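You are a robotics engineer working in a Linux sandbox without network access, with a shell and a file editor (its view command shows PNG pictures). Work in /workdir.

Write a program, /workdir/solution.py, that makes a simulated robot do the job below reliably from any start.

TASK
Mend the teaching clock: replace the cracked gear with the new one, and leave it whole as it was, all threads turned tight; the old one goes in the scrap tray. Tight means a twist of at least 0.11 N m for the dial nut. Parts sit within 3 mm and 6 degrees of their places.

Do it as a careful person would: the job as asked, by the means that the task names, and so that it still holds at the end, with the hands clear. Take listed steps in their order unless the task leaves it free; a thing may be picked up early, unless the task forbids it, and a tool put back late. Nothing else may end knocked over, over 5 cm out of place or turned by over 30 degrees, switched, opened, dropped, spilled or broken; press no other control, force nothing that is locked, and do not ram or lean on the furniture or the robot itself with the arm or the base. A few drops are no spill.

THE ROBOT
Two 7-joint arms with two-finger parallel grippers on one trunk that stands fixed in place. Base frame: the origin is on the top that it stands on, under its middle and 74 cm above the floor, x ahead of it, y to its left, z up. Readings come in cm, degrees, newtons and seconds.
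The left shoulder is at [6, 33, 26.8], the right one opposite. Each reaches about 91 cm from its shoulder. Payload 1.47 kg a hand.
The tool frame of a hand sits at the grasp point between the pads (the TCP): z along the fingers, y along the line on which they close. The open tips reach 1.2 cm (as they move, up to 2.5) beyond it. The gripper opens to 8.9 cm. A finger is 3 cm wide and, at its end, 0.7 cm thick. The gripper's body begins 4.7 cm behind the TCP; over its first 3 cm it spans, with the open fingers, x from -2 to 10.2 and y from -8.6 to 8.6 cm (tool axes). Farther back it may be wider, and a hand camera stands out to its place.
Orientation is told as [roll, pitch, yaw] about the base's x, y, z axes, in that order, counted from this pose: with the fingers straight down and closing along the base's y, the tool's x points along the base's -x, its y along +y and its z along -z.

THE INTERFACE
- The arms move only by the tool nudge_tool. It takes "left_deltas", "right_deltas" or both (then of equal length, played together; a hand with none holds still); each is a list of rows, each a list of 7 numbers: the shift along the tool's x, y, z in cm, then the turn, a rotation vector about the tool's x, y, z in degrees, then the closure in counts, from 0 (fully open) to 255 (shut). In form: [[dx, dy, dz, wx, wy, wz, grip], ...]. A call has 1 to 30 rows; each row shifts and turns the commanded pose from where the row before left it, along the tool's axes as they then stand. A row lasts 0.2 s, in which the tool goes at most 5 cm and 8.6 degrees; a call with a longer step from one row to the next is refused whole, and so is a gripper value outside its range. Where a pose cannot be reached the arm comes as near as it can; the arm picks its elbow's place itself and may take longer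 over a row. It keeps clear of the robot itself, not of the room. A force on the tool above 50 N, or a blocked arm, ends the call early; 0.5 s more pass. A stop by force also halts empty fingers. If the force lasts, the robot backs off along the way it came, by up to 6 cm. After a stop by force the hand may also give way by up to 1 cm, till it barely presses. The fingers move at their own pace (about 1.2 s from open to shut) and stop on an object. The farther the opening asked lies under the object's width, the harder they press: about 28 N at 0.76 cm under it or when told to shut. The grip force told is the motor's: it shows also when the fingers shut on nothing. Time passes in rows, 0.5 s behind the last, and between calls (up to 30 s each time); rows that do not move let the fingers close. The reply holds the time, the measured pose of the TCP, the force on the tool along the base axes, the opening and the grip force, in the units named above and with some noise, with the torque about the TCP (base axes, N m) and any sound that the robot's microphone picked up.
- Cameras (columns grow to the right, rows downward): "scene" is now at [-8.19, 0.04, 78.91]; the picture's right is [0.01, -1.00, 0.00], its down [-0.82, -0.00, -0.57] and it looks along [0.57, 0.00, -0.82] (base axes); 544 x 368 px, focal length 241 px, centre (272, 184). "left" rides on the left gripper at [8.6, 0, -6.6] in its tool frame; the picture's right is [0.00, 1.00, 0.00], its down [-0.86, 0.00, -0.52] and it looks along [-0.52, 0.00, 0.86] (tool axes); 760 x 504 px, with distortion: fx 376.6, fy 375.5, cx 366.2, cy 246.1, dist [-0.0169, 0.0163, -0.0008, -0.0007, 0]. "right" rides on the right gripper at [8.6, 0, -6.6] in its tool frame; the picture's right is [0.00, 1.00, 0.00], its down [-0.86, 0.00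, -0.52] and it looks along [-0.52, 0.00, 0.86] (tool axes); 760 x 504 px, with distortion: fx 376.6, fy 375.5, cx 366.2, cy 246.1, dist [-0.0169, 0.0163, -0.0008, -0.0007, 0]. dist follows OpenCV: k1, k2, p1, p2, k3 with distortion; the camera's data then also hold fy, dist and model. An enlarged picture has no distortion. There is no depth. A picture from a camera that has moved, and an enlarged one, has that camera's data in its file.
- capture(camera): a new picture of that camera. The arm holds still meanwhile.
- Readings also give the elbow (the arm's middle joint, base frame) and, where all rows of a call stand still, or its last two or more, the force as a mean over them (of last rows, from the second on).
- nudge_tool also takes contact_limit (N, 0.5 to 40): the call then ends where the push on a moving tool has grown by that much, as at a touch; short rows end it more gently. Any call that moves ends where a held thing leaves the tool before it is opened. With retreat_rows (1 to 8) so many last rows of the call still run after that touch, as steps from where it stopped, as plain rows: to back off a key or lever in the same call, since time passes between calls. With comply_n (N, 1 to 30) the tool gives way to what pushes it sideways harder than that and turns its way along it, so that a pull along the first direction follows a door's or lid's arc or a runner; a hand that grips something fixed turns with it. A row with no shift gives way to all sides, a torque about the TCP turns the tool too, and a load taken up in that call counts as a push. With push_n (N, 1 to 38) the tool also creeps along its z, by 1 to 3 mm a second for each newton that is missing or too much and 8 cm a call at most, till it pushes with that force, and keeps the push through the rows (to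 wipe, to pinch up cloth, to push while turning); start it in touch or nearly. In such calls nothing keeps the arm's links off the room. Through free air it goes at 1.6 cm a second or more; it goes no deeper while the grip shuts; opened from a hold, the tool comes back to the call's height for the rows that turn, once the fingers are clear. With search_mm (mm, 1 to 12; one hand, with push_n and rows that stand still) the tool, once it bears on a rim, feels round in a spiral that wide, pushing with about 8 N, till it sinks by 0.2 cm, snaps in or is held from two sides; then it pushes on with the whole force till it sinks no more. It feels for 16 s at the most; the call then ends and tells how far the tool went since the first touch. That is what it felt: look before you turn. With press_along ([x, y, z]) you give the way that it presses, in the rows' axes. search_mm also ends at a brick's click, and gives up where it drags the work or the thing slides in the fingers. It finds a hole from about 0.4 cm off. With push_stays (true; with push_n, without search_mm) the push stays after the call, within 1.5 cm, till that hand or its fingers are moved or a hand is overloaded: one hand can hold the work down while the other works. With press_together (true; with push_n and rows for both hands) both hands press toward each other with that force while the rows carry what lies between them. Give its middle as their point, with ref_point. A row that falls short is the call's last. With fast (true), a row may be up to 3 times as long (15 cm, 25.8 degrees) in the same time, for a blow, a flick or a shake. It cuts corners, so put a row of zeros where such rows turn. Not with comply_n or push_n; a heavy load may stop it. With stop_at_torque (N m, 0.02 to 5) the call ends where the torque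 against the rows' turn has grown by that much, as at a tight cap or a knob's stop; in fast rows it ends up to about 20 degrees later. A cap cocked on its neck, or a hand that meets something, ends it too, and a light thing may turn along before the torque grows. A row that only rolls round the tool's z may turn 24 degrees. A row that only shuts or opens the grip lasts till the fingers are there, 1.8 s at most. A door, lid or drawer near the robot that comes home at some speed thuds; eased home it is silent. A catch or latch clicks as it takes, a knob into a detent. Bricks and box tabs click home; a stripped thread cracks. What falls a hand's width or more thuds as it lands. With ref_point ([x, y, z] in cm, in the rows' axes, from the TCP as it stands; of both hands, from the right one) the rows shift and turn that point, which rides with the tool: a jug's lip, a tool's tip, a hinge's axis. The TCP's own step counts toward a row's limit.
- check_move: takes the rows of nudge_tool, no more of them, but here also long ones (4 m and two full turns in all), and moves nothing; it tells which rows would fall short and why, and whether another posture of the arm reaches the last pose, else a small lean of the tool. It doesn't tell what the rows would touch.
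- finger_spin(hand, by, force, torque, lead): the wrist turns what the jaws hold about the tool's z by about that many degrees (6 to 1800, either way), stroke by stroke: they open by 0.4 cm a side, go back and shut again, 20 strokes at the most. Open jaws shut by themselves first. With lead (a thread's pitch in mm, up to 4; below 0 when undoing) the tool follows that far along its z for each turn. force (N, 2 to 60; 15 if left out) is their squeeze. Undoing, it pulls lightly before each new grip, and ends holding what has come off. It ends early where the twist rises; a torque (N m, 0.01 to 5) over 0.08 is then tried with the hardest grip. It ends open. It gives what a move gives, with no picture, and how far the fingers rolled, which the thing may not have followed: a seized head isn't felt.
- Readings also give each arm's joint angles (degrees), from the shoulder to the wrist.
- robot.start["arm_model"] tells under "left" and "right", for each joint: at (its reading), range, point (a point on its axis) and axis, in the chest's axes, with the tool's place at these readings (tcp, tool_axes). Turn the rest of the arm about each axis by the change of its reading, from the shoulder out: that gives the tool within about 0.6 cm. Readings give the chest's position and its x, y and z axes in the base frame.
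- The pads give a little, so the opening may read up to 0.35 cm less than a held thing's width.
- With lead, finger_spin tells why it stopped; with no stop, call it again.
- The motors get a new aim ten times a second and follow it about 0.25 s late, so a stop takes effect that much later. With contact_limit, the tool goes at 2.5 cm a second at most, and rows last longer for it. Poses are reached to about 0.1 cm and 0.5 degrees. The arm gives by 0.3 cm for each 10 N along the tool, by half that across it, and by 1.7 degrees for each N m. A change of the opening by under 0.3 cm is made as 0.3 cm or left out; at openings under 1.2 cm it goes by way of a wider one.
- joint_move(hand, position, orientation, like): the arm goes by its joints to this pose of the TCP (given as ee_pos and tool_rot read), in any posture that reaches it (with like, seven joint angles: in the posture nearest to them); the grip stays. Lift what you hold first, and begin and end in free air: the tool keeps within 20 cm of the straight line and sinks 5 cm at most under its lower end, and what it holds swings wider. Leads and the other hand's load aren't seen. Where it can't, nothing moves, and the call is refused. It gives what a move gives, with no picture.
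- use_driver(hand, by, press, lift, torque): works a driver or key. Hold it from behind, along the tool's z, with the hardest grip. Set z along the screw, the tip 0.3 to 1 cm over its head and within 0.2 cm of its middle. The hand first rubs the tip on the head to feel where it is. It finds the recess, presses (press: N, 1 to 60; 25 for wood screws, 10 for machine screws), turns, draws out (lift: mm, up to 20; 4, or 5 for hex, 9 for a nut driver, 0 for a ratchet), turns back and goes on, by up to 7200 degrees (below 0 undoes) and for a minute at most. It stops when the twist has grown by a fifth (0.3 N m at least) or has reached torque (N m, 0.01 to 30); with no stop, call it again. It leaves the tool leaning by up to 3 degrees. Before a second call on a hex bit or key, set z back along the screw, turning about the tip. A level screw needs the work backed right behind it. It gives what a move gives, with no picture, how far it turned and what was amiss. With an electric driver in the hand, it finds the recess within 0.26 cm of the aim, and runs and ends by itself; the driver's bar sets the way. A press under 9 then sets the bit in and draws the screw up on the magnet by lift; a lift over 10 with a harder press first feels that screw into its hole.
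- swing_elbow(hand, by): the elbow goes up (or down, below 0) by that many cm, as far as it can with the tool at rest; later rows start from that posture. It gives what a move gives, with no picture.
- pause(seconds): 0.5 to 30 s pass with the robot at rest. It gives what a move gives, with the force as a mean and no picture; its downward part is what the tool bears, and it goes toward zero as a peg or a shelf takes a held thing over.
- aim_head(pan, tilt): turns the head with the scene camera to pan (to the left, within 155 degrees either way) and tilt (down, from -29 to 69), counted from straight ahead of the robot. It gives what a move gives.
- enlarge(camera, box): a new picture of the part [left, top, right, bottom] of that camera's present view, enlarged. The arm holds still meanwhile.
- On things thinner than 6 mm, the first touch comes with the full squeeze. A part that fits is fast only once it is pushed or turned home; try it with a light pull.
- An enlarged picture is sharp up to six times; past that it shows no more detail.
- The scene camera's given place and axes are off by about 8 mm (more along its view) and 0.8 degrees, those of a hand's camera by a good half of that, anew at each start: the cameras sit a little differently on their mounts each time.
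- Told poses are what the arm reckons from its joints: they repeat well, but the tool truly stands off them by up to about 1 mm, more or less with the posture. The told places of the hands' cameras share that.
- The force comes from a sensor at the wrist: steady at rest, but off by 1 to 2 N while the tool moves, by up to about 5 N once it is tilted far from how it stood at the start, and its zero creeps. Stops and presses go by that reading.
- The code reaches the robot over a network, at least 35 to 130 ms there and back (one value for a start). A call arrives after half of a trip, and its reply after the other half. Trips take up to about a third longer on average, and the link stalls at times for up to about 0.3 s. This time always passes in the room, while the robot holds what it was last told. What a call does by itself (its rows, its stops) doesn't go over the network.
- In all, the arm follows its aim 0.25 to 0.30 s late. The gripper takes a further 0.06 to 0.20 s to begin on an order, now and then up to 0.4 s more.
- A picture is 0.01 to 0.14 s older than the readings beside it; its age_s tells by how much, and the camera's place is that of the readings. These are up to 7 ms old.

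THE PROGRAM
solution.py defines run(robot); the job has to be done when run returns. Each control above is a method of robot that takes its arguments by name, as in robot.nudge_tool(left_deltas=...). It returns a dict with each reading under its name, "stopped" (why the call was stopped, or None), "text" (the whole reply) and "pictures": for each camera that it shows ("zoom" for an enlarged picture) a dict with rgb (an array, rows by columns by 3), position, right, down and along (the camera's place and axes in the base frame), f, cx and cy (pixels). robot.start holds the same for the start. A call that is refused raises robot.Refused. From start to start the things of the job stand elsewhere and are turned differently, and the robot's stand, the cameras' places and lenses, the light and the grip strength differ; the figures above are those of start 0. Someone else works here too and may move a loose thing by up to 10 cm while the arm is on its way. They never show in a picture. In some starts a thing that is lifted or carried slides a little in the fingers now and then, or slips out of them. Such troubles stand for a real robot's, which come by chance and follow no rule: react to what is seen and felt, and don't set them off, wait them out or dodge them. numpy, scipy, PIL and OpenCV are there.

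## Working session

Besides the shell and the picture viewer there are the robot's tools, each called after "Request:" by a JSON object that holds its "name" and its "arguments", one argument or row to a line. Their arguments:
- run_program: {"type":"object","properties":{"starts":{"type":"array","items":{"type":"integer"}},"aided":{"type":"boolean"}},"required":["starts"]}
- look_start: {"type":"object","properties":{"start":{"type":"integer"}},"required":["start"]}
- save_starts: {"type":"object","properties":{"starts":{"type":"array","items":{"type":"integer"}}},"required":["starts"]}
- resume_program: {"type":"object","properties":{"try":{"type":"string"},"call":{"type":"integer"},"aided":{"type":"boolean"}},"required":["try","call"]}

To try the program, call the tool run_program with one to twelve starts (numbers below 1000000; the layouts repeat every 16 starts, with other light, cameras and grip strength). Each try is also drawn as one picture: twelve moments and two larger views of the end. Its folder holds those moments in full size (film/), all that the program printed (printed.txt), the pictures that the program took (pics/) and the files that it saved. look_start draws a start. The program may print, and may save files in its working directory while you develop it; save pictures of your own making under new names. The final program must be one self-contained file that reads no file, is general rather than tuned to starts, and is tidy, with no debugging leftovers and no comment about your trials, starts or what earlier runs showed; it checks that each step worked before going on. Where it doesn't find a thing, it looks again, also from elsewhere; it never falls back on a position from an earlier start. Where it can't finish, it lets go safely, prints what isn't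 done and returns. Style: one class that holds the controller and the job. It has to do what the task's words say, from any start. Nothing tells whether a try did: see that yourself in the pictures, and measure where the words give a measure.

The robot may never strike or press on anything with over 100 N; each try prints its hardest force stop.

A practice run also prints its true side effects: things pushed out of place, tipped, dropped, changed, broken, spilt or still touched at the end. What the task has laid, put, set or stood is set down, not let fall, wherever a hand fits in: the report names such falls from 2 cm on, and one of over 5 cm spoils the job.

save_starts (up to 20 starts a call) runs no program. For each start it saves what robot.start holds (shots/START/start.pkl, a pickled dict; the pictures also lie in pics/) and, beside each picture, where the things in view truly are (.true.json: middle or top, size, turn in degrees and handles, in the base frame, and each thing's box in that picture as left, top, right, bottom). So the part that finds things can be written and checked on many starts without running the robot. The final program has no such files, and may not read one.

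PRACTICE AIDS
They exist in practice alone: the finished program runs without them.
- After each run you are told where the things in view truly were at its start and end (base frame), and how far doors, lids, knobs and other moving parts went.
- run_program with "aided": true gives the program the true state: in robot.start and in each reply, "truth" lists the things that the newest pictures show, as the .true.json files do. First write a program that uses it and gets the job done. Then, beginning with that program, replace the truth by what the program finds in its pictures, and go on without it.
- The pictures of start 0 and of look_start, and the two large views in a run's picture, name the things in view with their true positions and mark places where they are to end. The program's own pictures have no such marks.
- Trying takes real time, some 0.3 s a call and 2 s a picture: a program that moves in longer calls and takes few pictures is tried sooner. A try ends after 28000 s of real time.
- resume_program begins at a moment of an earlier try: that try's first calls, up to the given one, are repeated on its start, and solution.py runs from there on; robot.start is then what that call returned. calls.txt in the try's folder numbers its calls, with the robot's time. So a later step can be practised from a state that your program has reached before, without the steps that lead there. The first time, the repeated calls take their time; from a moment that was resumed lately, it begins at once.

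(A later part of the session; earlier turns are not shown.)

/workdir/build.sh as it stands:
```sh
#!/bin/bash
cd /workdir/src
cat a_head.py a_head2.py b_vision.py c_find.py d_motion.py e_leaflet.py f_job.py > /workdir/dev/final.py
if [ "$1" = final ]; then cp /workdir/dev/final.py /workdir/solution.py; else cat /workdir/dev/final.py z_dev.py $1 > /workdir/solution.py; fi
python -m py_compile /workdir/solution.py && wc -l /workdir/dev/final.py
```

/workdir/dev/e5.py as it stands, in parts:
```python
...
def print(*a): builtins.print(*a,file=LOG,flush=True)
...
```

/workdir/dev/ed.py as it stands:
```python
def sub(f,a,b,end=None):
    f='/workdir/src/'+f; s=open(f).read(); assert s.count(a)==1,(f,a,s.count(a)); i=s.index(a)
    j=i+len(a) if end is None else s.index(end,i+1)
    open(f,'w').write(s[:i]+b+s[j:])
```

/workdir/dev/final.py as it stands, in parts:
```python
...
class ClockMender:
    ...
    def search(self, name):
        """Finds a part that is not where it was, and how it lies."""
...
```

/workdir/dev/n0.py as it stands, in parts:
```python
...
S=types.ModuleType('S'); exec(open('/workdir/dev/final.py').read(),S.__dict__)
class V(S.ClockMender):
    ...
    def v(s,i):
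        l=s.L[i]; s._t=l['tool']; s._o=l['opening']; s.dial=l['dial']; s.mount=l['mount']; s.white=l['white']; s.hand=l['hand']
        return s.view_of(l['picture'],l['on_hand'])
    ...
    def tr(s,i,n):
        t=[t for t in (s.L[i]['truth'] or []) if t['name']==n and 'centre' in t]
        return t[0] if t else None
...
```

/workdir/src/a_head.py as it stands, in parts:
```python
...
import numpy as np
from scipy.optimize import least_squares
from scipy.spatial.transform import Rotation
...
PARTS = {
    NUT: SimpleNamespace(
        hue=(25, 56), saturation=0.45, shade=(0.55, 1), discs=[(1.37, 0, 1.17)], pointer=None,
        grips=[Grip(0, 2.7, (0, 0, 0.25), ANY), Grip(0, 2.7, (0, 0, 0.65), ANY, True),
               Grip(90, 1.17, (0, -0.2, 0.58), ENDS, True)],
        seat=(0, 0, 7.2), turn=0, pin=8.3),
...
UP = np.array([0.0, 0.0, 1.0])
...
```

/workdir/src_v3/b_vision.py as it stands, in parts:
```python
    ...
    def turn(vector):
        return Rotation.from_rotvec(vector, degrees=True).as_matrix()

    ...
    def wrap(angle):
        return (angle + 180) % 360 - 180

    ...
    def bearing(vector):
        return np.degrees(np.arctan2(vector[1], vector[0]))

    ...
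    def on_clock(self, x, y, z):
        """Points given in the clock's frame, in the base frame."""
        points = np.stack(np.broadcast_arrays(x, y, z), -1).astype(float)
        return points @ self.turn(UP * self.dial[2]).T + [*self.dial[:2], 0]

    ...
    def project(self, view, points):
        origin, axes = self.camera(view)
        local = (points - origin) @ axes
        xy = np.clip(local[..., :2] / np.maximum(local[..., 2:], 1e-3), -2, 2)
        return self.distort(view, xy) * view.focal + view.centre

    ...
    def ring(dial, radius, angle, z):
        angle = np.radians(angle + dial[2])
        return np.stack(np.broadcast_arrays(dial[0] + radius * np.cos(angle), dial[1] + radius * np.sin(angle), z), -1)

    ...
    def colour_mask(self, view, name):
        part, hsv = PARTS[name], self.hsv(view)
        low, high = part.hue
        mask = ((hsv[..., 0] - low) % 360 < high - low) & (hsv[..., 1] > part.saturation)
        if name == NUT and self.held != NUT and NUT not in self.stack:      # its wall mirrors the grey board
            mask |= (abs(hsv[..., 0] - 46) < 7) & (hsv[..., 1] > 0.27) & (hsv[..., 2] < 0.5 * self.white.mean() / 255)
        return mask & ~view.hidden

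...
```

View /workdir/pics/c.png

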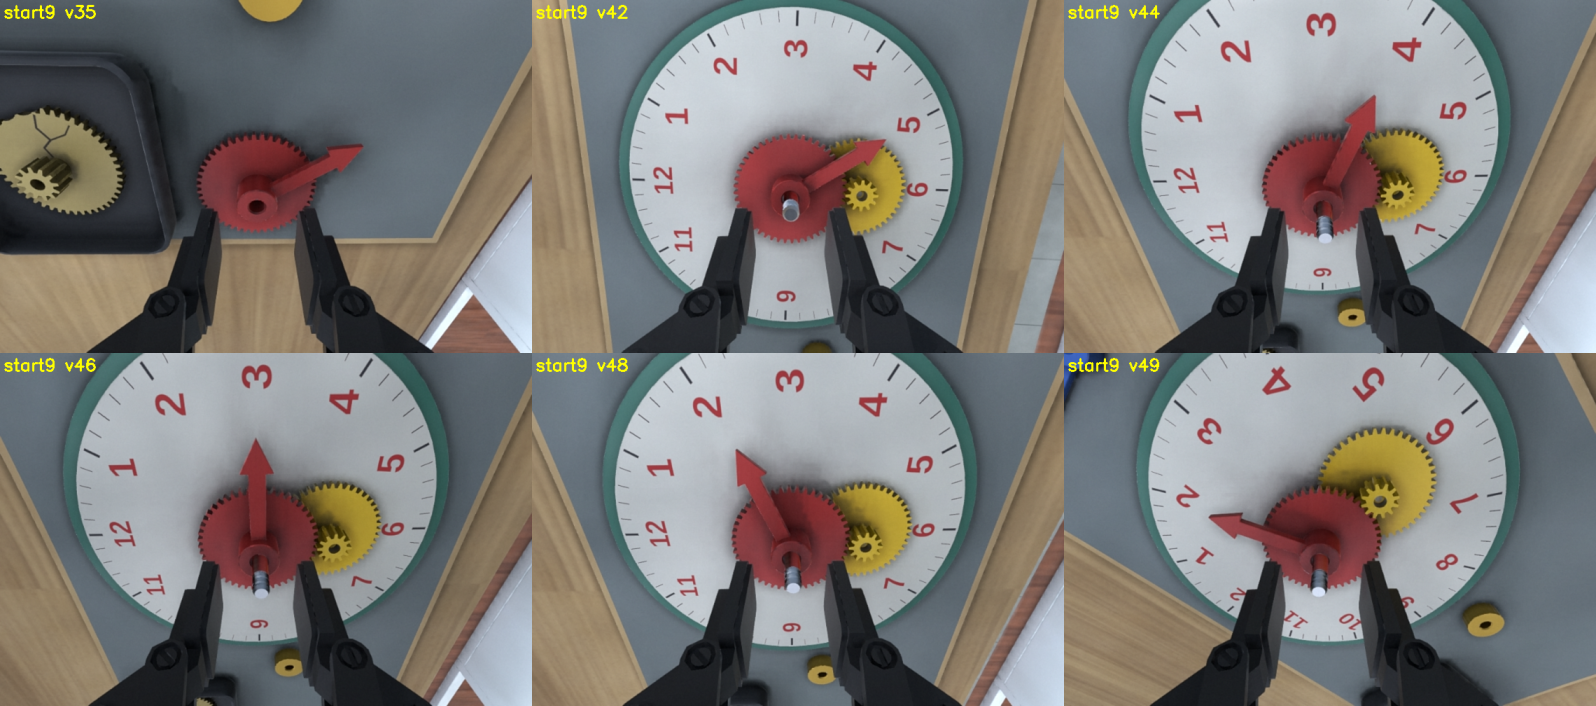

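```bash
cd /workdir; sed -n '/def silhouette/,$p' src/b_vision.py; cat src/c_find.py
```

```text
    def silhouette(self, view, name, position):
        """Rays along the edge of the part's colour, and a grid of rays with what they meet."""
        radius = PARTS[name].discs[0][0]
        scale = view.focal[0] / np.linalg.norm(position - view.origin)
        mask = self.colour_mask(view, name).astype(np.uint8)
        if radius > 3:
            teeth = 2 * int(np.ceil(0.3 * scale)) + 1
            mask = cv2.morphologyEx(mask, cv2.MORPH_CLOSE, cv2.getStructuringElement(cv2.MORPH_ELLIPSE, (teeth, teeth)))
        margin = 2 * int(np.ceil(0.06 * scale)) + 3
        unsure = cv2.dilate(view.hidden.astype(np.uint8), np.ones((margin, margin))) > 0
        rows, columns = np.nonzero((mask[:, 1:] != mask[:, :-1]) & ~unsure[:, 1:])
        edge = np.c_[columns + 0.5, rows]
        rows, columns = np.nonzero((mask[1:] != mask[:-1]) & ~unsure[1:])
        edge = np.r_[edge, np.c_[columns, rows + 0.5]][:30000]
        if radius < 3 and len(edge):
            edge = self.sharpen(view, mask, edge)
        step = max(1, int(0.12 * scale))
        rows, columns = np.mgrid[:mask.shape[0]:step, :mask.shape[1]:step].reshape(2, -1)
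        pixels = np.c_[columns, rows]
        near = np.linalg.norm(pixels - self.project(view, position), axis=1) < 14 * scale
        keep = near & ~unsure[rows, columns]
        hsv = self.hsv(view)[rows[keep], columns[keep]]
        own = mask[rows[keep], columns[keep]] > 0
        origin, edge = self.rays(view, edge)
        return SimpleNamespace(origin=origin, edge=edge, grid=self.rays(view, pixels[keep])[1], own=own,
                               other=~own & (hsv[:, 1] > 0.4) & (hsv[:, 2] > 0.15), cell=(step / scale) ** 2)

    def fit(self, name, shapes, pose, spread, frame=np.eye(3), covered=False):
        """Lays the part's outline on its silhouettes; gives the pose and a match from 0 to 1.

        spread: how far the pose may be off (three shifts, three turns, along the axes of frame).
        covered: other parts may lie over it.
        """
        def posed(s):
            return pose[0] + frame @ s[:3], self.turn(frame @ s[3:]) @ pose[1]

        spread, state = np.array(spread, float), np.zeros(6)
        for band, soft in ((0.9, 0.25), (0.45, 0.08), (0.2, 0.03)):
            edges = []
            for shape in shapes:
                near = shape.edge[abs(self.outline_gap(name, posed(state), shape.origin, shape.edge)) < band]
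                edges.append((shape.origin, near[::len(near) // 250 + 1]))
            count = sum(len(rays) for _, rays in edges)
            if count < 25:
                return pose, 0.0

            def errors(s):
                at = posed(s * spread)
                gap = np.concatenate([self.outline_gap(name, at, *edge) for edge in edges]) / soft
                return np.r_[np.sign(gap) * np.sqrt(np.log1p(gap ** 2) * 60 * len(shapes) / count), s]

            state = least_squares(errors, state / spread, max_nfev=12, ftol=1e-3).x * spread
        both = either = area = 0
        for shape in shapes:
            gap = self.outline_gap(name, posed(state), shape.origin, shape.grid)
            inside = (gap < 0) & ~(shape.other & covered)
            both += (inside & shape.own).sum()
            either += (inside | shape.own & (gap < 0.5)).sum()
            area += inside.sum() * shape.cell / len(shapes)
        return posed(state), both / either if area > 0.6 * PARTS[name].discs[0][0] ** 2 else 0.0

    def blobs(self, view, name):
        """Patches of the part's colour and size: the pixels of their thickest and their farthest point."""
        part, mask = PARTS[name], self.colour_mask(view, name).astype(np.uint8)
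        mask = cv2.morphologyEx(mask, cv2.MORPH_OPEN, np.ones((3, 3)))
        count, labels, stats, _ = cv2.connectedComponentsWithStats(mask)
        found = []
        for label in np.nonzero(stats[:, cv2.CC_STAT_AREA] > 40)[0]:
            if label == 0:
                continue
            patch = (labels == label).astype(np.uint8)
            shade = np.median(self.hsv(view)[patch > 0, 1])
            outline = max(cv2.findContours(patch, cv2.RETR_EXTERNAL, cv2.CHAIN_APPROX_NONE)[0], key=len)
            depth = cv2.distanceTransform(cv2.fillPoly(patch, [outline], 1), cv2.DIST_L2, 5)
            middle = np.argwhere(depth > 0.92 * depth.max()).mean(0)[::-1]
            track = np.array([self.on_plane(view, middle, z) for z in np.arange(FACE_Z - 1, 9.5, 0.5)])
            from_arbor = np.linalg.norm(track[:, :2] - self.dial[:2], axis=1)
            spot = track[from_arbor.argmin() if from_arbor.min() < 2.5 else 0]
            size = depth.max() * np.linalg.norm(spot - view.origin) / view.focal[0] / part.discs[0][0]
            x, y, _ = self.in_clock(spot)
            if 0.4 < size < 1.7 and part.shade[0] < shade < part.shade[1] and abs(x) < 48 and -28 < y < 21:
                far = outline[np.linalg.norm(outline[:, 0] - middle, axis=1).argmax(), 0]
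                found.append(SimpleNamespace(middle=middle, far=far.astype(float), track=track, spot=spot,
                                             misfit=abs(np.log(size))))
        return sorted(found, key=lambda blob: blob.misfit)

    def look_for(self, name, view, pose, spread, covered=False):
        """Fits a part that ought to lie near the given pose."""
        shapes = [self.silhouette(view, name, pose[0])]
        best = pose, 0.0
        for turn in (0, -7, 7, -16, 16) if PARTS[name].pointer else (0,):
            result = self.fit(name, shapes, (pose[0], self.turn(UP * turn) @ pose[1]), spread, covered=covered)
            best = max(best, result, key=lambda found: found[1])
            if best[1] > 0.87:
                break
        return best

    def crossing(self, views, pixels):
        """The point nearest to the rays through one pixel of each view."""
        left, right = np.zeros((3, 3)), np.zeros(3)
        for view, pixel in zip(views, pixels):
            origin, ray = self.rays(view, pixel)
            across = np.eye(3) - np.outer(ray, ray) / (ray @ ray)
            left, right = left + across, right + across @ origin
        return np.linalg.lstsq(left, right, rcond=None)[0]

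    def any_pose(self, name, sightings):
        """Pose of a part that lies in whatever way, from (view, enlarged view, blob) seen from several sides."""
        part, (views, close_views, blobs) = PARTS[name], zip(*sightings)
        middle = self.crossing(views, [blob.middle for blob in blobs])
        shapes = [self.silhouette(view, name, middle) for view in close_views]
        if part.pointer:
            tips = [self.crossing(views, [blob.far for blob in blobs])]
            tips += [self.on_plane(view, blob.far, middle[2]) for view, blob in zip(views, blobs)]
            lines = []
            for line in self.unit(tips - middle):
                if all(line @ other < 0.97 for other in lines):
                    lines.append(line)
        else:
            lines = [self.turn(UP * angle)[:, 0] for angle in (0, 60, 120)]
        results = []
        for number, line in enumerate(lines):
            level = self.turn(UP * self.bearing(line)) @ self.turn([0, -np.degrees(np.arcsin(line[2])), 0])
            for roll in (0, 180, 35, -35, 145, -145, 90, -90):
                if number == 0 or part.pointer or roll % 180:
                    axes = level @ self.turn([roll, 0, 0])
                    start = middle - axes[:, 2] * part.discs[0][2] / 2, axes
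                    results.append(self.fit(name, shapes, start, [1, 1, 1, 25, 25, 25], covered=True))

        def merit(result):
            pose, match = result
            gaps = np.concatenate([self.outline_gap(name, pose, shape.origin, shape.edge) for shape in shapes])
            sunk = max(self.floor(pose[0]) - 0.2 - self.lowest(name, pose), 0)
            return match + np.exp(-abs(gaps) / 0.06).mean() - 0.3 * sunk + 0.1 * (abs(pose[1][2, 2]) > 0.99)

        (position, axes), match = max(results, key=merit)
        if name == NUT and axes[2, 2] < 0:
            position, axes = position + axes[:, 2] * part.discs[0][2], axes @ self.turn([180, 0, 0])
        if not part.pointer:
            axes = axes @ self.turn(UP * (self.bearing(axes[2]) - 90))
        ground = min((0, BOARD_Z, TRAY_Z, FACE_Z), key=lambda height: abs(position[2] - 0.1 - height))
        if axes[2, 2] > 0.99 and abs(position[2] - 0.1 - ground) < 0.2:
            position, axes = np.r_[position[:2], ground], self.turn(UP * self.bearing(axes[:, 0]))
        return (position, axes), match

    def floor(self, point):
        """Height of the table, the board or the dial under a point."""
        local = abs(self.in_clock(point)[:2])
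        return FACE_Z if np.hypot(*local) < DIAL_RADIUS - 3.5 else BOARD_Z * (local < BOARD_HALF - 3).all()

    @staticmethod
    def board_grid(step, half):
        return np.meshgrid(*[np.arange(-reach, reach + step / 2, step) for reach in half])

    def find_tray(self, views):
        """Middle of the black tray, or None."""
        x, y = self.board_grid(0.25, BOARD_HALF + 12)
        points, votes, count = self.on_clock(x, y, 1.9), np.zeros(x.shape), np.zeros(x.shape)
        for view in views:
            colours, shown = self.sample(view, points)
            votes += np.where((colours / self.white).max(-1) < 0.33, 1, -1) * shown
            count += shown
        dark = votes / np.maximum(count, 1)
        size = abs(np.mgrid[-30:31, -30:31]).max(0) * 0.25
        inside, around = (size < TRAY_HALF) & (size > 3.3), size > TRAY_HALF + 0.3
        score = cv2.filter2D(dark, -1, inside / inside.sum() - around / around.sum(), borderType=cv2.BORDER_CONSTANT)
        score[(abs(x) > BOARD_HALF[0] + 6) | (abs(y) > BOARD_HALF[1] + 5)] = 0
        best = np.unravel_index(score.argmax(), score.shape)
        return self.on_clock(x[best], y[best], TRAY_Z) if score[best] > 0.7 else None

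    def map_board(self, views):
        """Notes how much bare board there is around each of its points."""
        x, y = self.board_grid(0.2, BOARD_HALF)
        points, votes = self.on_clock(x, y, BOARD_Z), np.zeros(x.shape)
        for view in views:
            colours, shown = self.sample(view, points)
            colours = colours / self.white
            tint = (colours[..., 0] - colours[..., 2]) / (colours.max(-1) + 0.02)
            bare = (tint > -0.35) & (tint < 0.06) & (colours.max(-1) > 0.3) & (colours.max(-1) < 0.8)
            votes += np.where(bare, 1, -0.9) * shown
        bare = np.pad((votes > 0) & (np.hypot(x, y) > DIAL_RADIUS), 1).astype(np.uint8)
        self.bare = points, 0.2 * cv2.distanceTransform(bare, cv2.DIST_L2, 5)[1:-1, 1:-1]
```

```bash
cd /workdir; sed -n '1,/def silhouette/p' src/b_vision.py
```

```text
    # ------------------------------------------------------------------ geometry

    @staticmethod
    def turn(vector):
        return Rotation.from_rotvec(vector, degrees=True).as_matrix()

    @staticmethod
    def wrap(angle):
        return (angle + 180) % 360 - 180

    @staticmethod
    def bearing(vector):
        return np.degrees(np.arctan2(vector[1], vector[0]))

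    @staticmethod
    def tilt(axis):
        return np.degrees(np.arccos(np.clip(axis[2], -1, 1)))

    @staticmethod
    def unit(vector):
        return vector / (np.linalg.norm(vector, axis=-1, keepdims=True) + 1e-9)

    def on_clock(self, x, y, z):
        """Points given in the clock's frame, in the base frame."""
        points = np.stack(np.broadcast_arrays(x, y, z), -1).astype(float)
        return points @ self.turn(UP * self.dial[2]).T + [*self.dial[:2], 0]

    def in_clock(self, point):
        return (point - [*self.dial[:2], 0]) @ self.turn(UP * self.dial[2])

    def seat(self, name):
        part = PARTS[name]
        return self.on_clock(*part.seat), self.turn(UP * (self.dial[2] + part.turn))

    # ------------------------------------------------------------------ cameras

    def view_of(self, picture, on_hand):
        axes = Rotation.from_matrix(np.array([picture[k] for k in ("right", "down", "along")]).T).as_matrix()
        view = SimpleNamespace(
            rgb=picture["rgb"].astype(np.float32), origin=np.array(picture["position"]), axes=axes,
            focal=np.array([picture["f"], picture.get("fy", picture["f"])]),
            centre=np.array([picture["cx"], picture["cy"]]), dist=picture.get("dist"), on_hand=on_hand,
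            tool=self.tool(), opening=self.reading("opening"))
        view.hidden = self.finger_mask(view) if on_hand else np.zeros(view.rgb.shape[:2], bool)
        return view

    def camera(self, view, mount=None):
        """Place and axes of the camera, with the error of its mount taken out."""
        if not view.on_hand:
            return view.origin, view.axes
        mount = self.mount if mount is None else mount
        return view.origin + view.axes @ mount[:3], view.axes @ self.turn(mount[3:])

    @staticmethod
    def distort(view, xy):
        if view.dist is None:
            return xy
        k1, k2, p1, p2, k3 = view.dist
        x, y = xy[..., 0], xy[..., 1]
        r2 = x * x + y * y
        gain = 1 + r2 * (k1 + r2 * (k2 + r2 * k3))
        return np.stack([x * gain + 2 * p1 * x * y + p2 * (r2 + 2 * x * x),
                         y * gain + p1 * (r2 + 2 * y * y) + 2 * p2 * x * y], -1)

    def project(self, view, points):
        origin, axes = self.camera(view)
        local = (points - origin) @ axes
        xy = np.clip(local[..., :2] / np.maximum(local[..., 2:], 1e-3), -2, 2)
        return self.distort(view, xy) * view.focal + view.centre

    def rays(self, view, pixels, mount=None):
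        origin, axes = self.camera(view, mount)
        xy = (pixels - view.centre) / view.focal
        xy = 2 * xy - self.distort(view, xy)
        return origin, np.concatenate([xy, np.ones_like(xy[..., :1])], -1) @ axes.T

    def on_plane(self, view, pixels, z, mount=None):
        origin, rays = self.rays(view, pixels, mount)
        return origin + rays * (z - origin[2]) / np.minimum(rays[..., 2:], -1e-3)

    def sample(self, view, points):
        """Colours at a grid of points, and which of the points the view shows."""
        pixels = self.project(view, points).astype(np.float32)
        shown = cv2.remap((~view.hidden).astype(np.uint8), pixels, None, cv2.INTER_NEAREST)
        return cv2.remap(view.rgb, pixels, None, cv2.INTER_LINEAR), shown > 0

    @staticmethod
    def finger_tip(opening):
        return np.interp(opening, [3.3, 5.4, 8.9], [TIP, 2.28, 1.28])

    def finger_mask(self, view):
        position, axes = view.tool
        inner = view.opening / 2 - 0.05
        tip = self.finger_tip(view.opening)
        # Pad, its carrier and the linkage, each as cross sections (half width in x, y from, y to, z).
        pieces = [[(1.5, inner, inner + 0.85, tip), (1.55, inner, inner + 1.1, tip - 4.2)],
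                  [(1.0, inner + 0.5, inner + 1.45, tip - 1.75), (1.3, inner + 0.5, inner + 1.9, tip - 4.2)],
                  [(1.4, inner + 0.3, inner + 2.3, tip - 4.1), (2.0, inner * 0.4, 6.5, -4.7)]]
        mask = np.zeros(view.rgb.shape[:2], np.uint8)
        for side in (-1, 1):
            for piece in pieces:
                corners = np.array([(x, side * y, z) for half, *ys, z in piece for x in (-half, half) for y in ys])
                pixels = self.project(view, position + corners @ axes.T)
                cv2.fillConvexPoly(mask, cv2.convexHull(pixels.round().astype(np.int32)), 1)
        return mask > 0

    def hsv(self, view):
        if not hasattr(view, "hsv"):
            gain = (self.white.mean() / self.white).astype(np.float32)
            smooth = cv2.GaussianBlur(view.rgb, (0, 0), 0.7) * gain + 4
            view.hsv = cv2.cvtColor(smooth / 255, cv2.COLOR_RGB2HSV)
        return view.hsv

    # ------------------------------------------------------------------ seeing the dial

    @staticmethod
    def ring(dial, radius, angle, z):
        angle = np.radians(angle + dial[2])
        return np.stack(np.broadcast_arrays(dial[0] + radius * np.cos(angle), dial[1] + radius * np.sin(angle), z), -1)

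    @staticmethod
    def greenness(colours):
        return (colours[..., 1] - colours[..., 0]) / (colours.sum(-1) + 30)

    def spot_dial(self, view):
        """Rough middle of the green ring, or None."""
        x, y = np.meshgrid(np.arange(0, 110, 0.4), np.arange(-80, 80, 0.4))
        colours, shown = self.sample(view, np.stack([x, y, np.full_like(x, FACE_Z)], -1))
        green = np.clip(self.greenness(colours), -0.05, 0.12) * shown
        radius = np.hypot(*np.mgrid[-30:31, -30:31]) * 0.4
        rim, face = abs(radius - 11.3) < 0.5, abs(radius - 9.8) < 0.5
        score = cv2.filter2D(green, -1, rim / rim.sum() - face / face.sum(), borderType=cv2.BORDER_CONSTANT)
        best = np.unravel_index(score.argmax(), score.shape)
        return np.array([x[best], y[best], 0.0]) if score[best] > 0.025 else None

    def rim_pixels(self, view, dial, z, span):
        """Pixels at which the white face meets the green ring."""
        radii, angles = np.linspace(-span, span, 41) + FACE_RADIUS, np.arange(3, 360, 6.0)
        colours, shown = self.sample(view, self.ring(dial, radii, angles[:, None], z))
        points = []
        for angle, red, green, seen in zip(angles, colours[..., 0], self.greenness(colours), shown):
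            drop = np.where(green[6:] - green[:-6] > 0.03, red[:-6] - red[6:], 0)
            first = max(drop.argmax() - 3, 0)
            edge = red[first:first + 13]
            if drop.max() > 15 and edge[0] > 1.6 * edge[-1] and seen[first:first + 13].all():
                half = (edge[0] + edge[-1]) / 2
                i = np.argmax(edge < half)
                at = first + i - (half - edge[i]) / (edge[i - 1] - edge[i])
                points.append(self.ring(dial, radii[0] + at * span / 20, angle, z))
        return self.project(view, np.reshape(points, (-1, 3)))

    def tick_pixels(self, view, dial, z):
        """Pixels of the minute marks that are in plain sight, and their angles on the dial."""
        angles, across = np.arange(0, 360, 6.0), np.linspace(-2.4, 2.4, 33)
        strips = [self.sample(view, self.ring(dial, r, angles[:, None] + across, z)) for r in (10.0, 10.1, 10.2)]
        colours = np.mean([strip[0] for strip in strips], 0)
        light = colours.mean(-1)
        paper = np.linspace(light[:, :4].mean(1), light[:, -4:].mean(1), len(across)).T + 1
        ink = 1 - light / paper
        weight = np.clip(ink - 0.4 * ink.max(1, keepdims=True), 0, None)
        offset = weight @ across / (weight.sum(1) + 1e-9)
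        plain = (strips[1][1].all(1) & (ink.max(1) > 0.08) & (ink.min(1) > -0.15) & (paper.min(1) > 50)
                 & (abs(paper[:, 0] / paper[:, -1] - 1) < 0.1)
                 & ((np.ptp(colours, axis=-1) / (colours.max(-1) + 1)).max(1) < 0.35))
        return self.project(view, self.ring(dial, 10.1, angles + offset, z)[plain]), angles[plain]

    def numerals_turn(self, view, dial, z):
        """By how much the red numerals stand turned against the given dial."""
        drawing = np.zeros((600, 600), np.float32)
        for hour in range(1, 13):
            (width, height), _ = cv2.getTextSize(str(hour), cv2.FONT_HERSHEY_SIMPLEX, 1.4, 4)
            x, y = 300 + 212 * np.sin(hour * np.pi / 6), 300 - 212 * np.cos(hour * np.pi / 6)
            cv2.putText(drawing, str(hour), (int(x - width / 2) + 2, int(y + height / 2) - 1),
                        cv2.FONT_HERSHEY_SIMPLEX, 1.4, 1.0, 4)
        radii, angles = np.linspace(7.3, 9.6, 20)[:, None], np.arange(0, 360, 0.5)
        spots = (300 + self.ring((0, 0, 0), radii, angles, 0)[..., :2] * [25, -25]).astype(np.float32)
        wanted = cv2.remap(cv2.GaussianBlur(drawing, (0, 0), 2.5), spots, None, cv2.INTER_LINEAR)
        colours, shown = self.sample(view, self.ring(dial, radii, angles, z))
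        red = -self.greenness(colours)
        red = np.clip(red - np.median(red[shown]), 0, 0.15) * shown
        wanted -= cv2.blur(wanted, (15, 9))
        match = np.fft.irfft(np.fft.rfft(red) * np.fft.rfft(wanted).conj()).sum(0)
        return angles[match.argmax()]

    def dial_errors(self, view, marks, dial, z, mount=None):
        rim, ticks, angles = marks
        radial = np.linalg.norm(self.on_plane(view, rim, z - 0.03, mount)[:, :2] - dial[:2], axis=1) - FACE_RADIUS
        spots, angles = self.on_plane(view, ticks, z, mount)[:, :2] - dial[:2], np.radians(angles + dial[2])
        return np.r_[radial, spots[:, 1] * np.cos(angles) - spots[:, 0] * np.sin(angles)]

    def measure_dial(self, view, dial, known_turn=True):
        """The dial's (x, y, turn) and height as this view shows them, and the marks used; or None."""
        state = np.r_[dial, FACE_Z]
        for span in (1.6, 0.7, 0.45):
            marks = self.rim_pixels(view, state, state[3], span), np.zeros((0, 2)), np.zeros(0)
            if len(marks[0]) < 15:
                return None
            if span < 0.5:
                if not known_turn:
                    state[2] = self.wrap(state[2] + self.numerals_turn(view, state, state[3]))
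                marks = marks[0], *self.tick_pixels(view, state, state[3])
            start = state
            result = least_squares(lambda s: np.r_[self.dial_errors(view, marks, s, s[3]), 0.01 * (s - start)],
                                   start, loss="soft_l1", f_scale=0.03)
            state = result.x
        return (state[:3], state[3], marks) if np.median(abs(result.fun)) < 0.1 else None

    def calibrate(self, views):
        """Fits the hand camera's mount and the dial's pose to views from several sides."""
        seen = []
        for view in views:
            rough = self.spot_dial(view)
            found = self.measure_dial(view, rough, known_turn=False) if rough is not None else None
            if found:
                seen.append((view, *found))
        agreeing = max(([other for other in seen if abs(self.wrap(other[1][2] - one[1][2])) < 4] for one in seen),
                       key=len, default=[])
        if len(agreeing) < 3:
            return False
        # Unknowns: the mount, the dial, and a small shift for each view, since the arm's readings are a little off.
        spread = np.r_[0.5, 0.5, 0.7, 0.5, 0.5, 0.5, 99, 99, 99, np.full(3 * len(agreeing), 0.04)]
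        start = np.r_[np.zeros(6), agreeing[0][1], np.zeros(3 * len(agreeing))]

        def errors(s):
            gaps = [self.dial_errors(view, marks, s[6:9] + [*shift[:2], 0], FACE_Z + shift[2], s[:6])
                    for (view, _, _, marks), shift in zip(agreeing, s[9:].reshape(-1, 3))]
            return np.r_[0.5 * np.arcsinh(np.concatenate(gaps) / 0.025), (s - start) / spread]

        result = least_squares(errors, start)
        if np.median(abs(result.fun)) > 0.6:
            return False
        self.mount, self.dial = result.x[:6], result.x[6:9]
        colours, shown = self.sample(agreeing[0][0], self.ring(self.dial, np.array([[9.6]]), np.arange(360), FACE_Z))
        self.white = np.median(colours[shown], 0)
        for view in views:
            view.hidden = self.finger_mask(view)
        return True

    # ------------------------------------------------------------------ seeing the parts

    def colour_mask(self, view, name):
        part, hsv = PARTS[name], self.hsv(view)
        low, high = part.hue
        mask = ((hsv[..., 0] - low) % 360 < high - low) & (hsv[..., 1] > part.saturation)
        if name == NUT and self.held != NUT and NUT not in self.stack:      # its wall mirrors the grey board
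            mask |= (abs(hsv[..., 0] - 46) < 7) & (hsv[..., 1] > 0.27) & (hsv[..., 2] < 0.5 * self.white.mean() / 255)
        return mask & ~view.hidden

    @staticmethod
    @cache
    def solids(name):
        """The corners of the convex pieces that make up a part."""
        part, angles = PARTS[name], np.linspace(0, 2 * np.pi, 40, endpoint=False)
        prisms = [(1.002 * radius * np.c_[np.cos(angles), np.sin(angles)], *ends) for radius, *ends in part.discs]
        if part.pointer:
            half, neck, barb, tip, *ends = part.pointer
            prisms.append(([(0, -half), (0, half), (neck + 0.5, -half), (neck + 0.5, half)], *ends))
            prisms.append(([(neck, -barb), (neck, barb), (tip, 0)], *ends))
        return [np.array([(x, y, z) for x, y in outline for z in ends]) for outline, *ends in prisms]

    def lowest(self, name, pose):
        return (pose[0] + np.concatenate(self.solids(name)) @ pose[1].T)[:, 2].min()

    def outline_gap(self, name, pose, origin, rays):
        """How far each ray passes outside the part (below zero: through it)."""
        ahead = self.unit(pose[0] - origin)
        right = self.unit(np.cross(ahead, np.eye(3)[abs(ahead).argmin()]))
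        plane = np.c_[right, np.cross(ahead, right)]
        spots, gaps = rays @ plane / np.maximum(rays @ ahead, 1e-3)[:, None], []
        for corners in self.solids(name):
            corners = pose[0] + corners @ pose[1].T - origin
            depth = np.maximum(corners @ ahead, 1e-3)
            flat = corners @ plane / depth[:, None]
            hull = flat[cv2.convexHull(flat.astype(np.float32), returnPoints=False)[:, 0]]
            normals = self.unit((np.roll(hull, -1, 0) - hull)[:, ::-1] * [1e3, -1e3])
            gaps.append((spots @ normals.T - (hull * normals).sum(1)).max(1) * depth.mean())
        return np.min(gaps, 0)

    @staticmethod
    def sharpen(view, mask, edge):
        """Moves edge pixels to where the colour is halfway between inside and outside."""
        soft = cv2.GaussianBlur(mask.astype(np.float32), (0, 0), 2)
        columns, rows = edge.astype(int).T
        normal = np.c_[cv2.Sobel(soft, -1, 1, 0)[rows, columns], cv2.Sobel(soft, -1, 0, 1)[rows, columns]]
        normal /= np.linalg.norm(normal, axis=1, keepdims=True) + 1e-9
        for _ in range(2):
            line = edge[:, None] + normal[:, None] * np.linspace(-2.5, 2.5, 11)[:, None]
            colours = cv2.remap(view.rgb, line.astype(np.float32), None, cv2.INTER_LINEAR, borderMode=cv2.BORDER_REPLICATE)
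            change = colours[:, -1] - colours[:, 0]
            share = np.einsum("nkc,nc->nk", colours - colours[:, :1], change) / ((change ** 2).sum(1)[:, None] + 1e-6)
            edge = edge + normal * 5.5 * (0.5 - np.clip(share, 0, 1).mean(1, keepdims=True))
        return edge

    def silhouette(self, view, name, position):
```

```bash
cd /workdir/src; export OMP_NUM_THREADS=1; cp -r ../src ../src_v4; PYTHONPATH=../dev python - <<'E'
from ed import sub
sub('c_find.py' if 'def look_for' in open('c_find.py').read() else 'b_vision.py','''    def look_for(self, name, view, pose, spread, covered=False):''','''    def pointed(self, name, view, pose):
        """The pose turned so that the pointer lies where the view shows it, if it does."""
        (position, axes), (_, neck, _, tip, _, top) = pose, PARTS[name].pointer
        radii, turns = np.linspace(0.7 * neck + 1, tip - 0.5, 12)[:, None], np.arange(-180, 180, 1.0)
        reach = self.ring((0, 0, 0), radii, turns + self.bearing(axes[:, 0]), 0)
        pixels = self.project(view, position + reach + UP * (axes[2, 2] * top + axes[2, 0] * radii[..., None]))
        own = cv2.remap(self.colour_mask(view, name).astype(np.float32), pixels.astype(np.float32), None, cv2.INTER_LINEAR)
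        cover = gaussian_filter1d(own.mean(0), 2, mode="wrap")
        return (position, self.turn(UP * turns[cover.argmax()]) @ axes) if cover.max() > 0.65 else pose

    def look_for(self, name, view, pose, spread, covered=False):''')
sub('a_head.py','from scipy.optimize','from scipy.ndimage import gaussian_filter1d\nfrom scipy.optimize')
E
cd ..; ./build.sh; cd dev; cat u.py; cat > n44.py <<'E'
from n0 import *
import re,glob
def parse(m,s):
    a=[float(x) for x in re.split(r'[ |]',s)]
    return m.on_clock(*a[:3]), m.turn(S.UP*m.dial[2])@Rot.from_euler('xyz',a[3:],degrees=True).as_matrix()
for pat in sys.argv[1:]:
  for d in sorted(glob.glob(f'/workdir/runs/{pat}')):
    run=d.split('/')[-1]; m=V(run); seen=set(); out=[]
    for line in open(d+'/log.txt'):
        g=re.search(r'look_for\((hour hand|minute hand),v(\d+),<(.*?)>,.*\(<(.*?)>,([\d.]+)\)',line)
        if not g or (g[1],g[2]) in seen: continue
        seen.add((g[1],g[2])); i=int(g[2]); v=m.v(i); m.held=m.L[i]['held']; p=parse(m,g[3]); f=parse(m,g[4]); t=m.tr(i,g[1])
        q=m.pointed(g[1],v,p); hd=lambda x:m.bearing(x[1][:,0])
        if t is None: out.append('%s%d ?'%(g[1][0],i)); continue
        e=lambda x:m.wrap(hd(x)-t['yaw'])
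        flag='' if q is not p and abs(e(q))<5 and abs(e(f))<4 else '*'
        if flag: out.append('%s%d prior %.0f scan %s fit %.0f m%s t%d'%(g[1][0],i,e(p),'none' if q is p else '%.0f'%e(q),e(f),g[5],t['tilt']))
    print(run,len(seen),'; '.join(out))
E
python n44.py '029*' '017*'
```

```text
1696 /workdir/dev/final.py
import numpy as np, cv2, pickle, json, glob
from scipy.spatial.transform import Rotation as Rot
np.set_printoptions(precision=3, suppress=True, linewidth=160)
def Rz(a): return Rot.from_euler('z',a,degrees=True).as_matrix()
def proj(p,P):
    R=np.array([p['right'],p['down'],p['along']]); q=(np.asarray(P)-p['position'])@R.T
    x=q[...,0]/q[...,2];y=q[...,1]/q[...,2]
    if 'dist' in p:
        k1,k2,p1,p2,k3=p['dist'];r2=x*x+y*y;g=1+k1*r2+k2*r2*r2+k3*r2**3
        x,y=x*g+2*p1*x*y+p2*(r2+2*x*x),y*g+p1*(r2+2*y*y)+2*p2*x*y
    return np.stack([p['f']*x+p['cx'],p.get('fy',p['f'])*y+p['cy']],-1)
def rect(p,c,yaw,z,half,s):
    n=int(2*half*s); g=(np.arange(n)-(n-1)/2)/s; X,Y=np.meshgrid(g,-g)
    P=np.stack([X,Y,np.full_like(X,z)],-1)@Rz(yaw).T+[c[0],c[1],0]
    uv=proj(p,P).astype(np.float32); return cv2.remap(p['rgb'],uv[...,0],uv[...,1],cv2.INTER_CUBIC)
def save(n,im): cv2.imwrite('/workdir/pics/'+n,np.ascontiguousarray(im[...,::-1]))
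def tile(ims,cols,scale=1):
    ims=[cv2.resize(i,None,fx=scale,fy=scale,interpolation=cv2.INTER_AREA) for i in ims]
    h=max(i.shape[0] for i in ims);w=max(i.shape[1] for i in ims)
    W=np.zeros((h*((len(ims)+cols-1)//cols),w*cols,3),np.uint8)
    for k,i in enumerate(ims): W[h*(k//cols):h*(k//cols)+i.shape[0],w*(k%cols):w*(k%cols)+i.shape[1]]=i if i.ndim==3 else i[...,None]
    return W
def load(run): return pickle.load(open(f'/workdir/runs/{run}/log.pkl','rb'))
def true(s): return {t['name']:t for t in json.load(open(f'/workdir/shots/{s}/pics/000_scene.true.json'))['things'] if 'centre' in t}
029_start11 11 m57 prior 1 scan none fit 1 m0.57 t3
029_start9 37 m13 prior 96 scan -3 fit 94 m0.45 t6; h18 prior 52 scan 1 fit 52 m0.86 t0; h19 prior 51 scan -0 fit 57 m0.86 t0; h22 prior 57 scan -0 fit 58 m0.89 t0; h35 prior 58 scan -0 fit 59 m0.88 t0; h36 prior 59 scan 3 fit 59 m0.89 t0; h37 prior 59 scan -0 fit 59 m0.89 t0; h42 prior 56 scan -0 fit 46 m0.86 t0; h43 prior 46 scan 1 fit 44 m0.86 t0; h46 prior -24 scan 0 fit -40 m0.92 t0; h47 prior -40 scan -0 fit -45 m0.89 t0; h48 prior -69 scan -1 fit -69 m0.92 t0; h49 prior -70 scan -1 fit -75 m0.92 t0; h50 prior -74 scan -1 fit -76 m0.91 t0; h55 prior -64 scan -1 fit -62 m0.89 t0; h56 prior -62 scan -2 fit -60 m0.88 t0; h57 prior -60 scan -5 fit -57 m0.89 t0; h58 prior -57 scan -0 fit -57 m0.89 t0; h63 prior -68 scan -1 fit -68 m0.86 t0; h71 prior -68 scan 1 fit -51 m0.83 t0; h76 prior -51 scan -1 fit -42 m0.86 t0; m99 prior 1 scan none fit 0 m0.62 t3
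017_start32 11 
017_start33 11 
017_start34 11 
017_start35 11 h46 prior -0 scan none fit -1 m0.96 t0; m46 prior 0 scan none fit -1 m0.57 t3
017_start36 11 
017_start37 11 
017_start40 11 m49 prior 0 scan none fit 0 m0.62 t3
017_start42 11 
017_start44 14 h47 prior -0 scan none fit -3 m0.96 t0; m47 prior 1 scan none fit -2 m0.60 t3
017_start45 10 
017_start46 14 
017_start47 11 m51 prior 0 scan none fit -0 m0.65 t3
```

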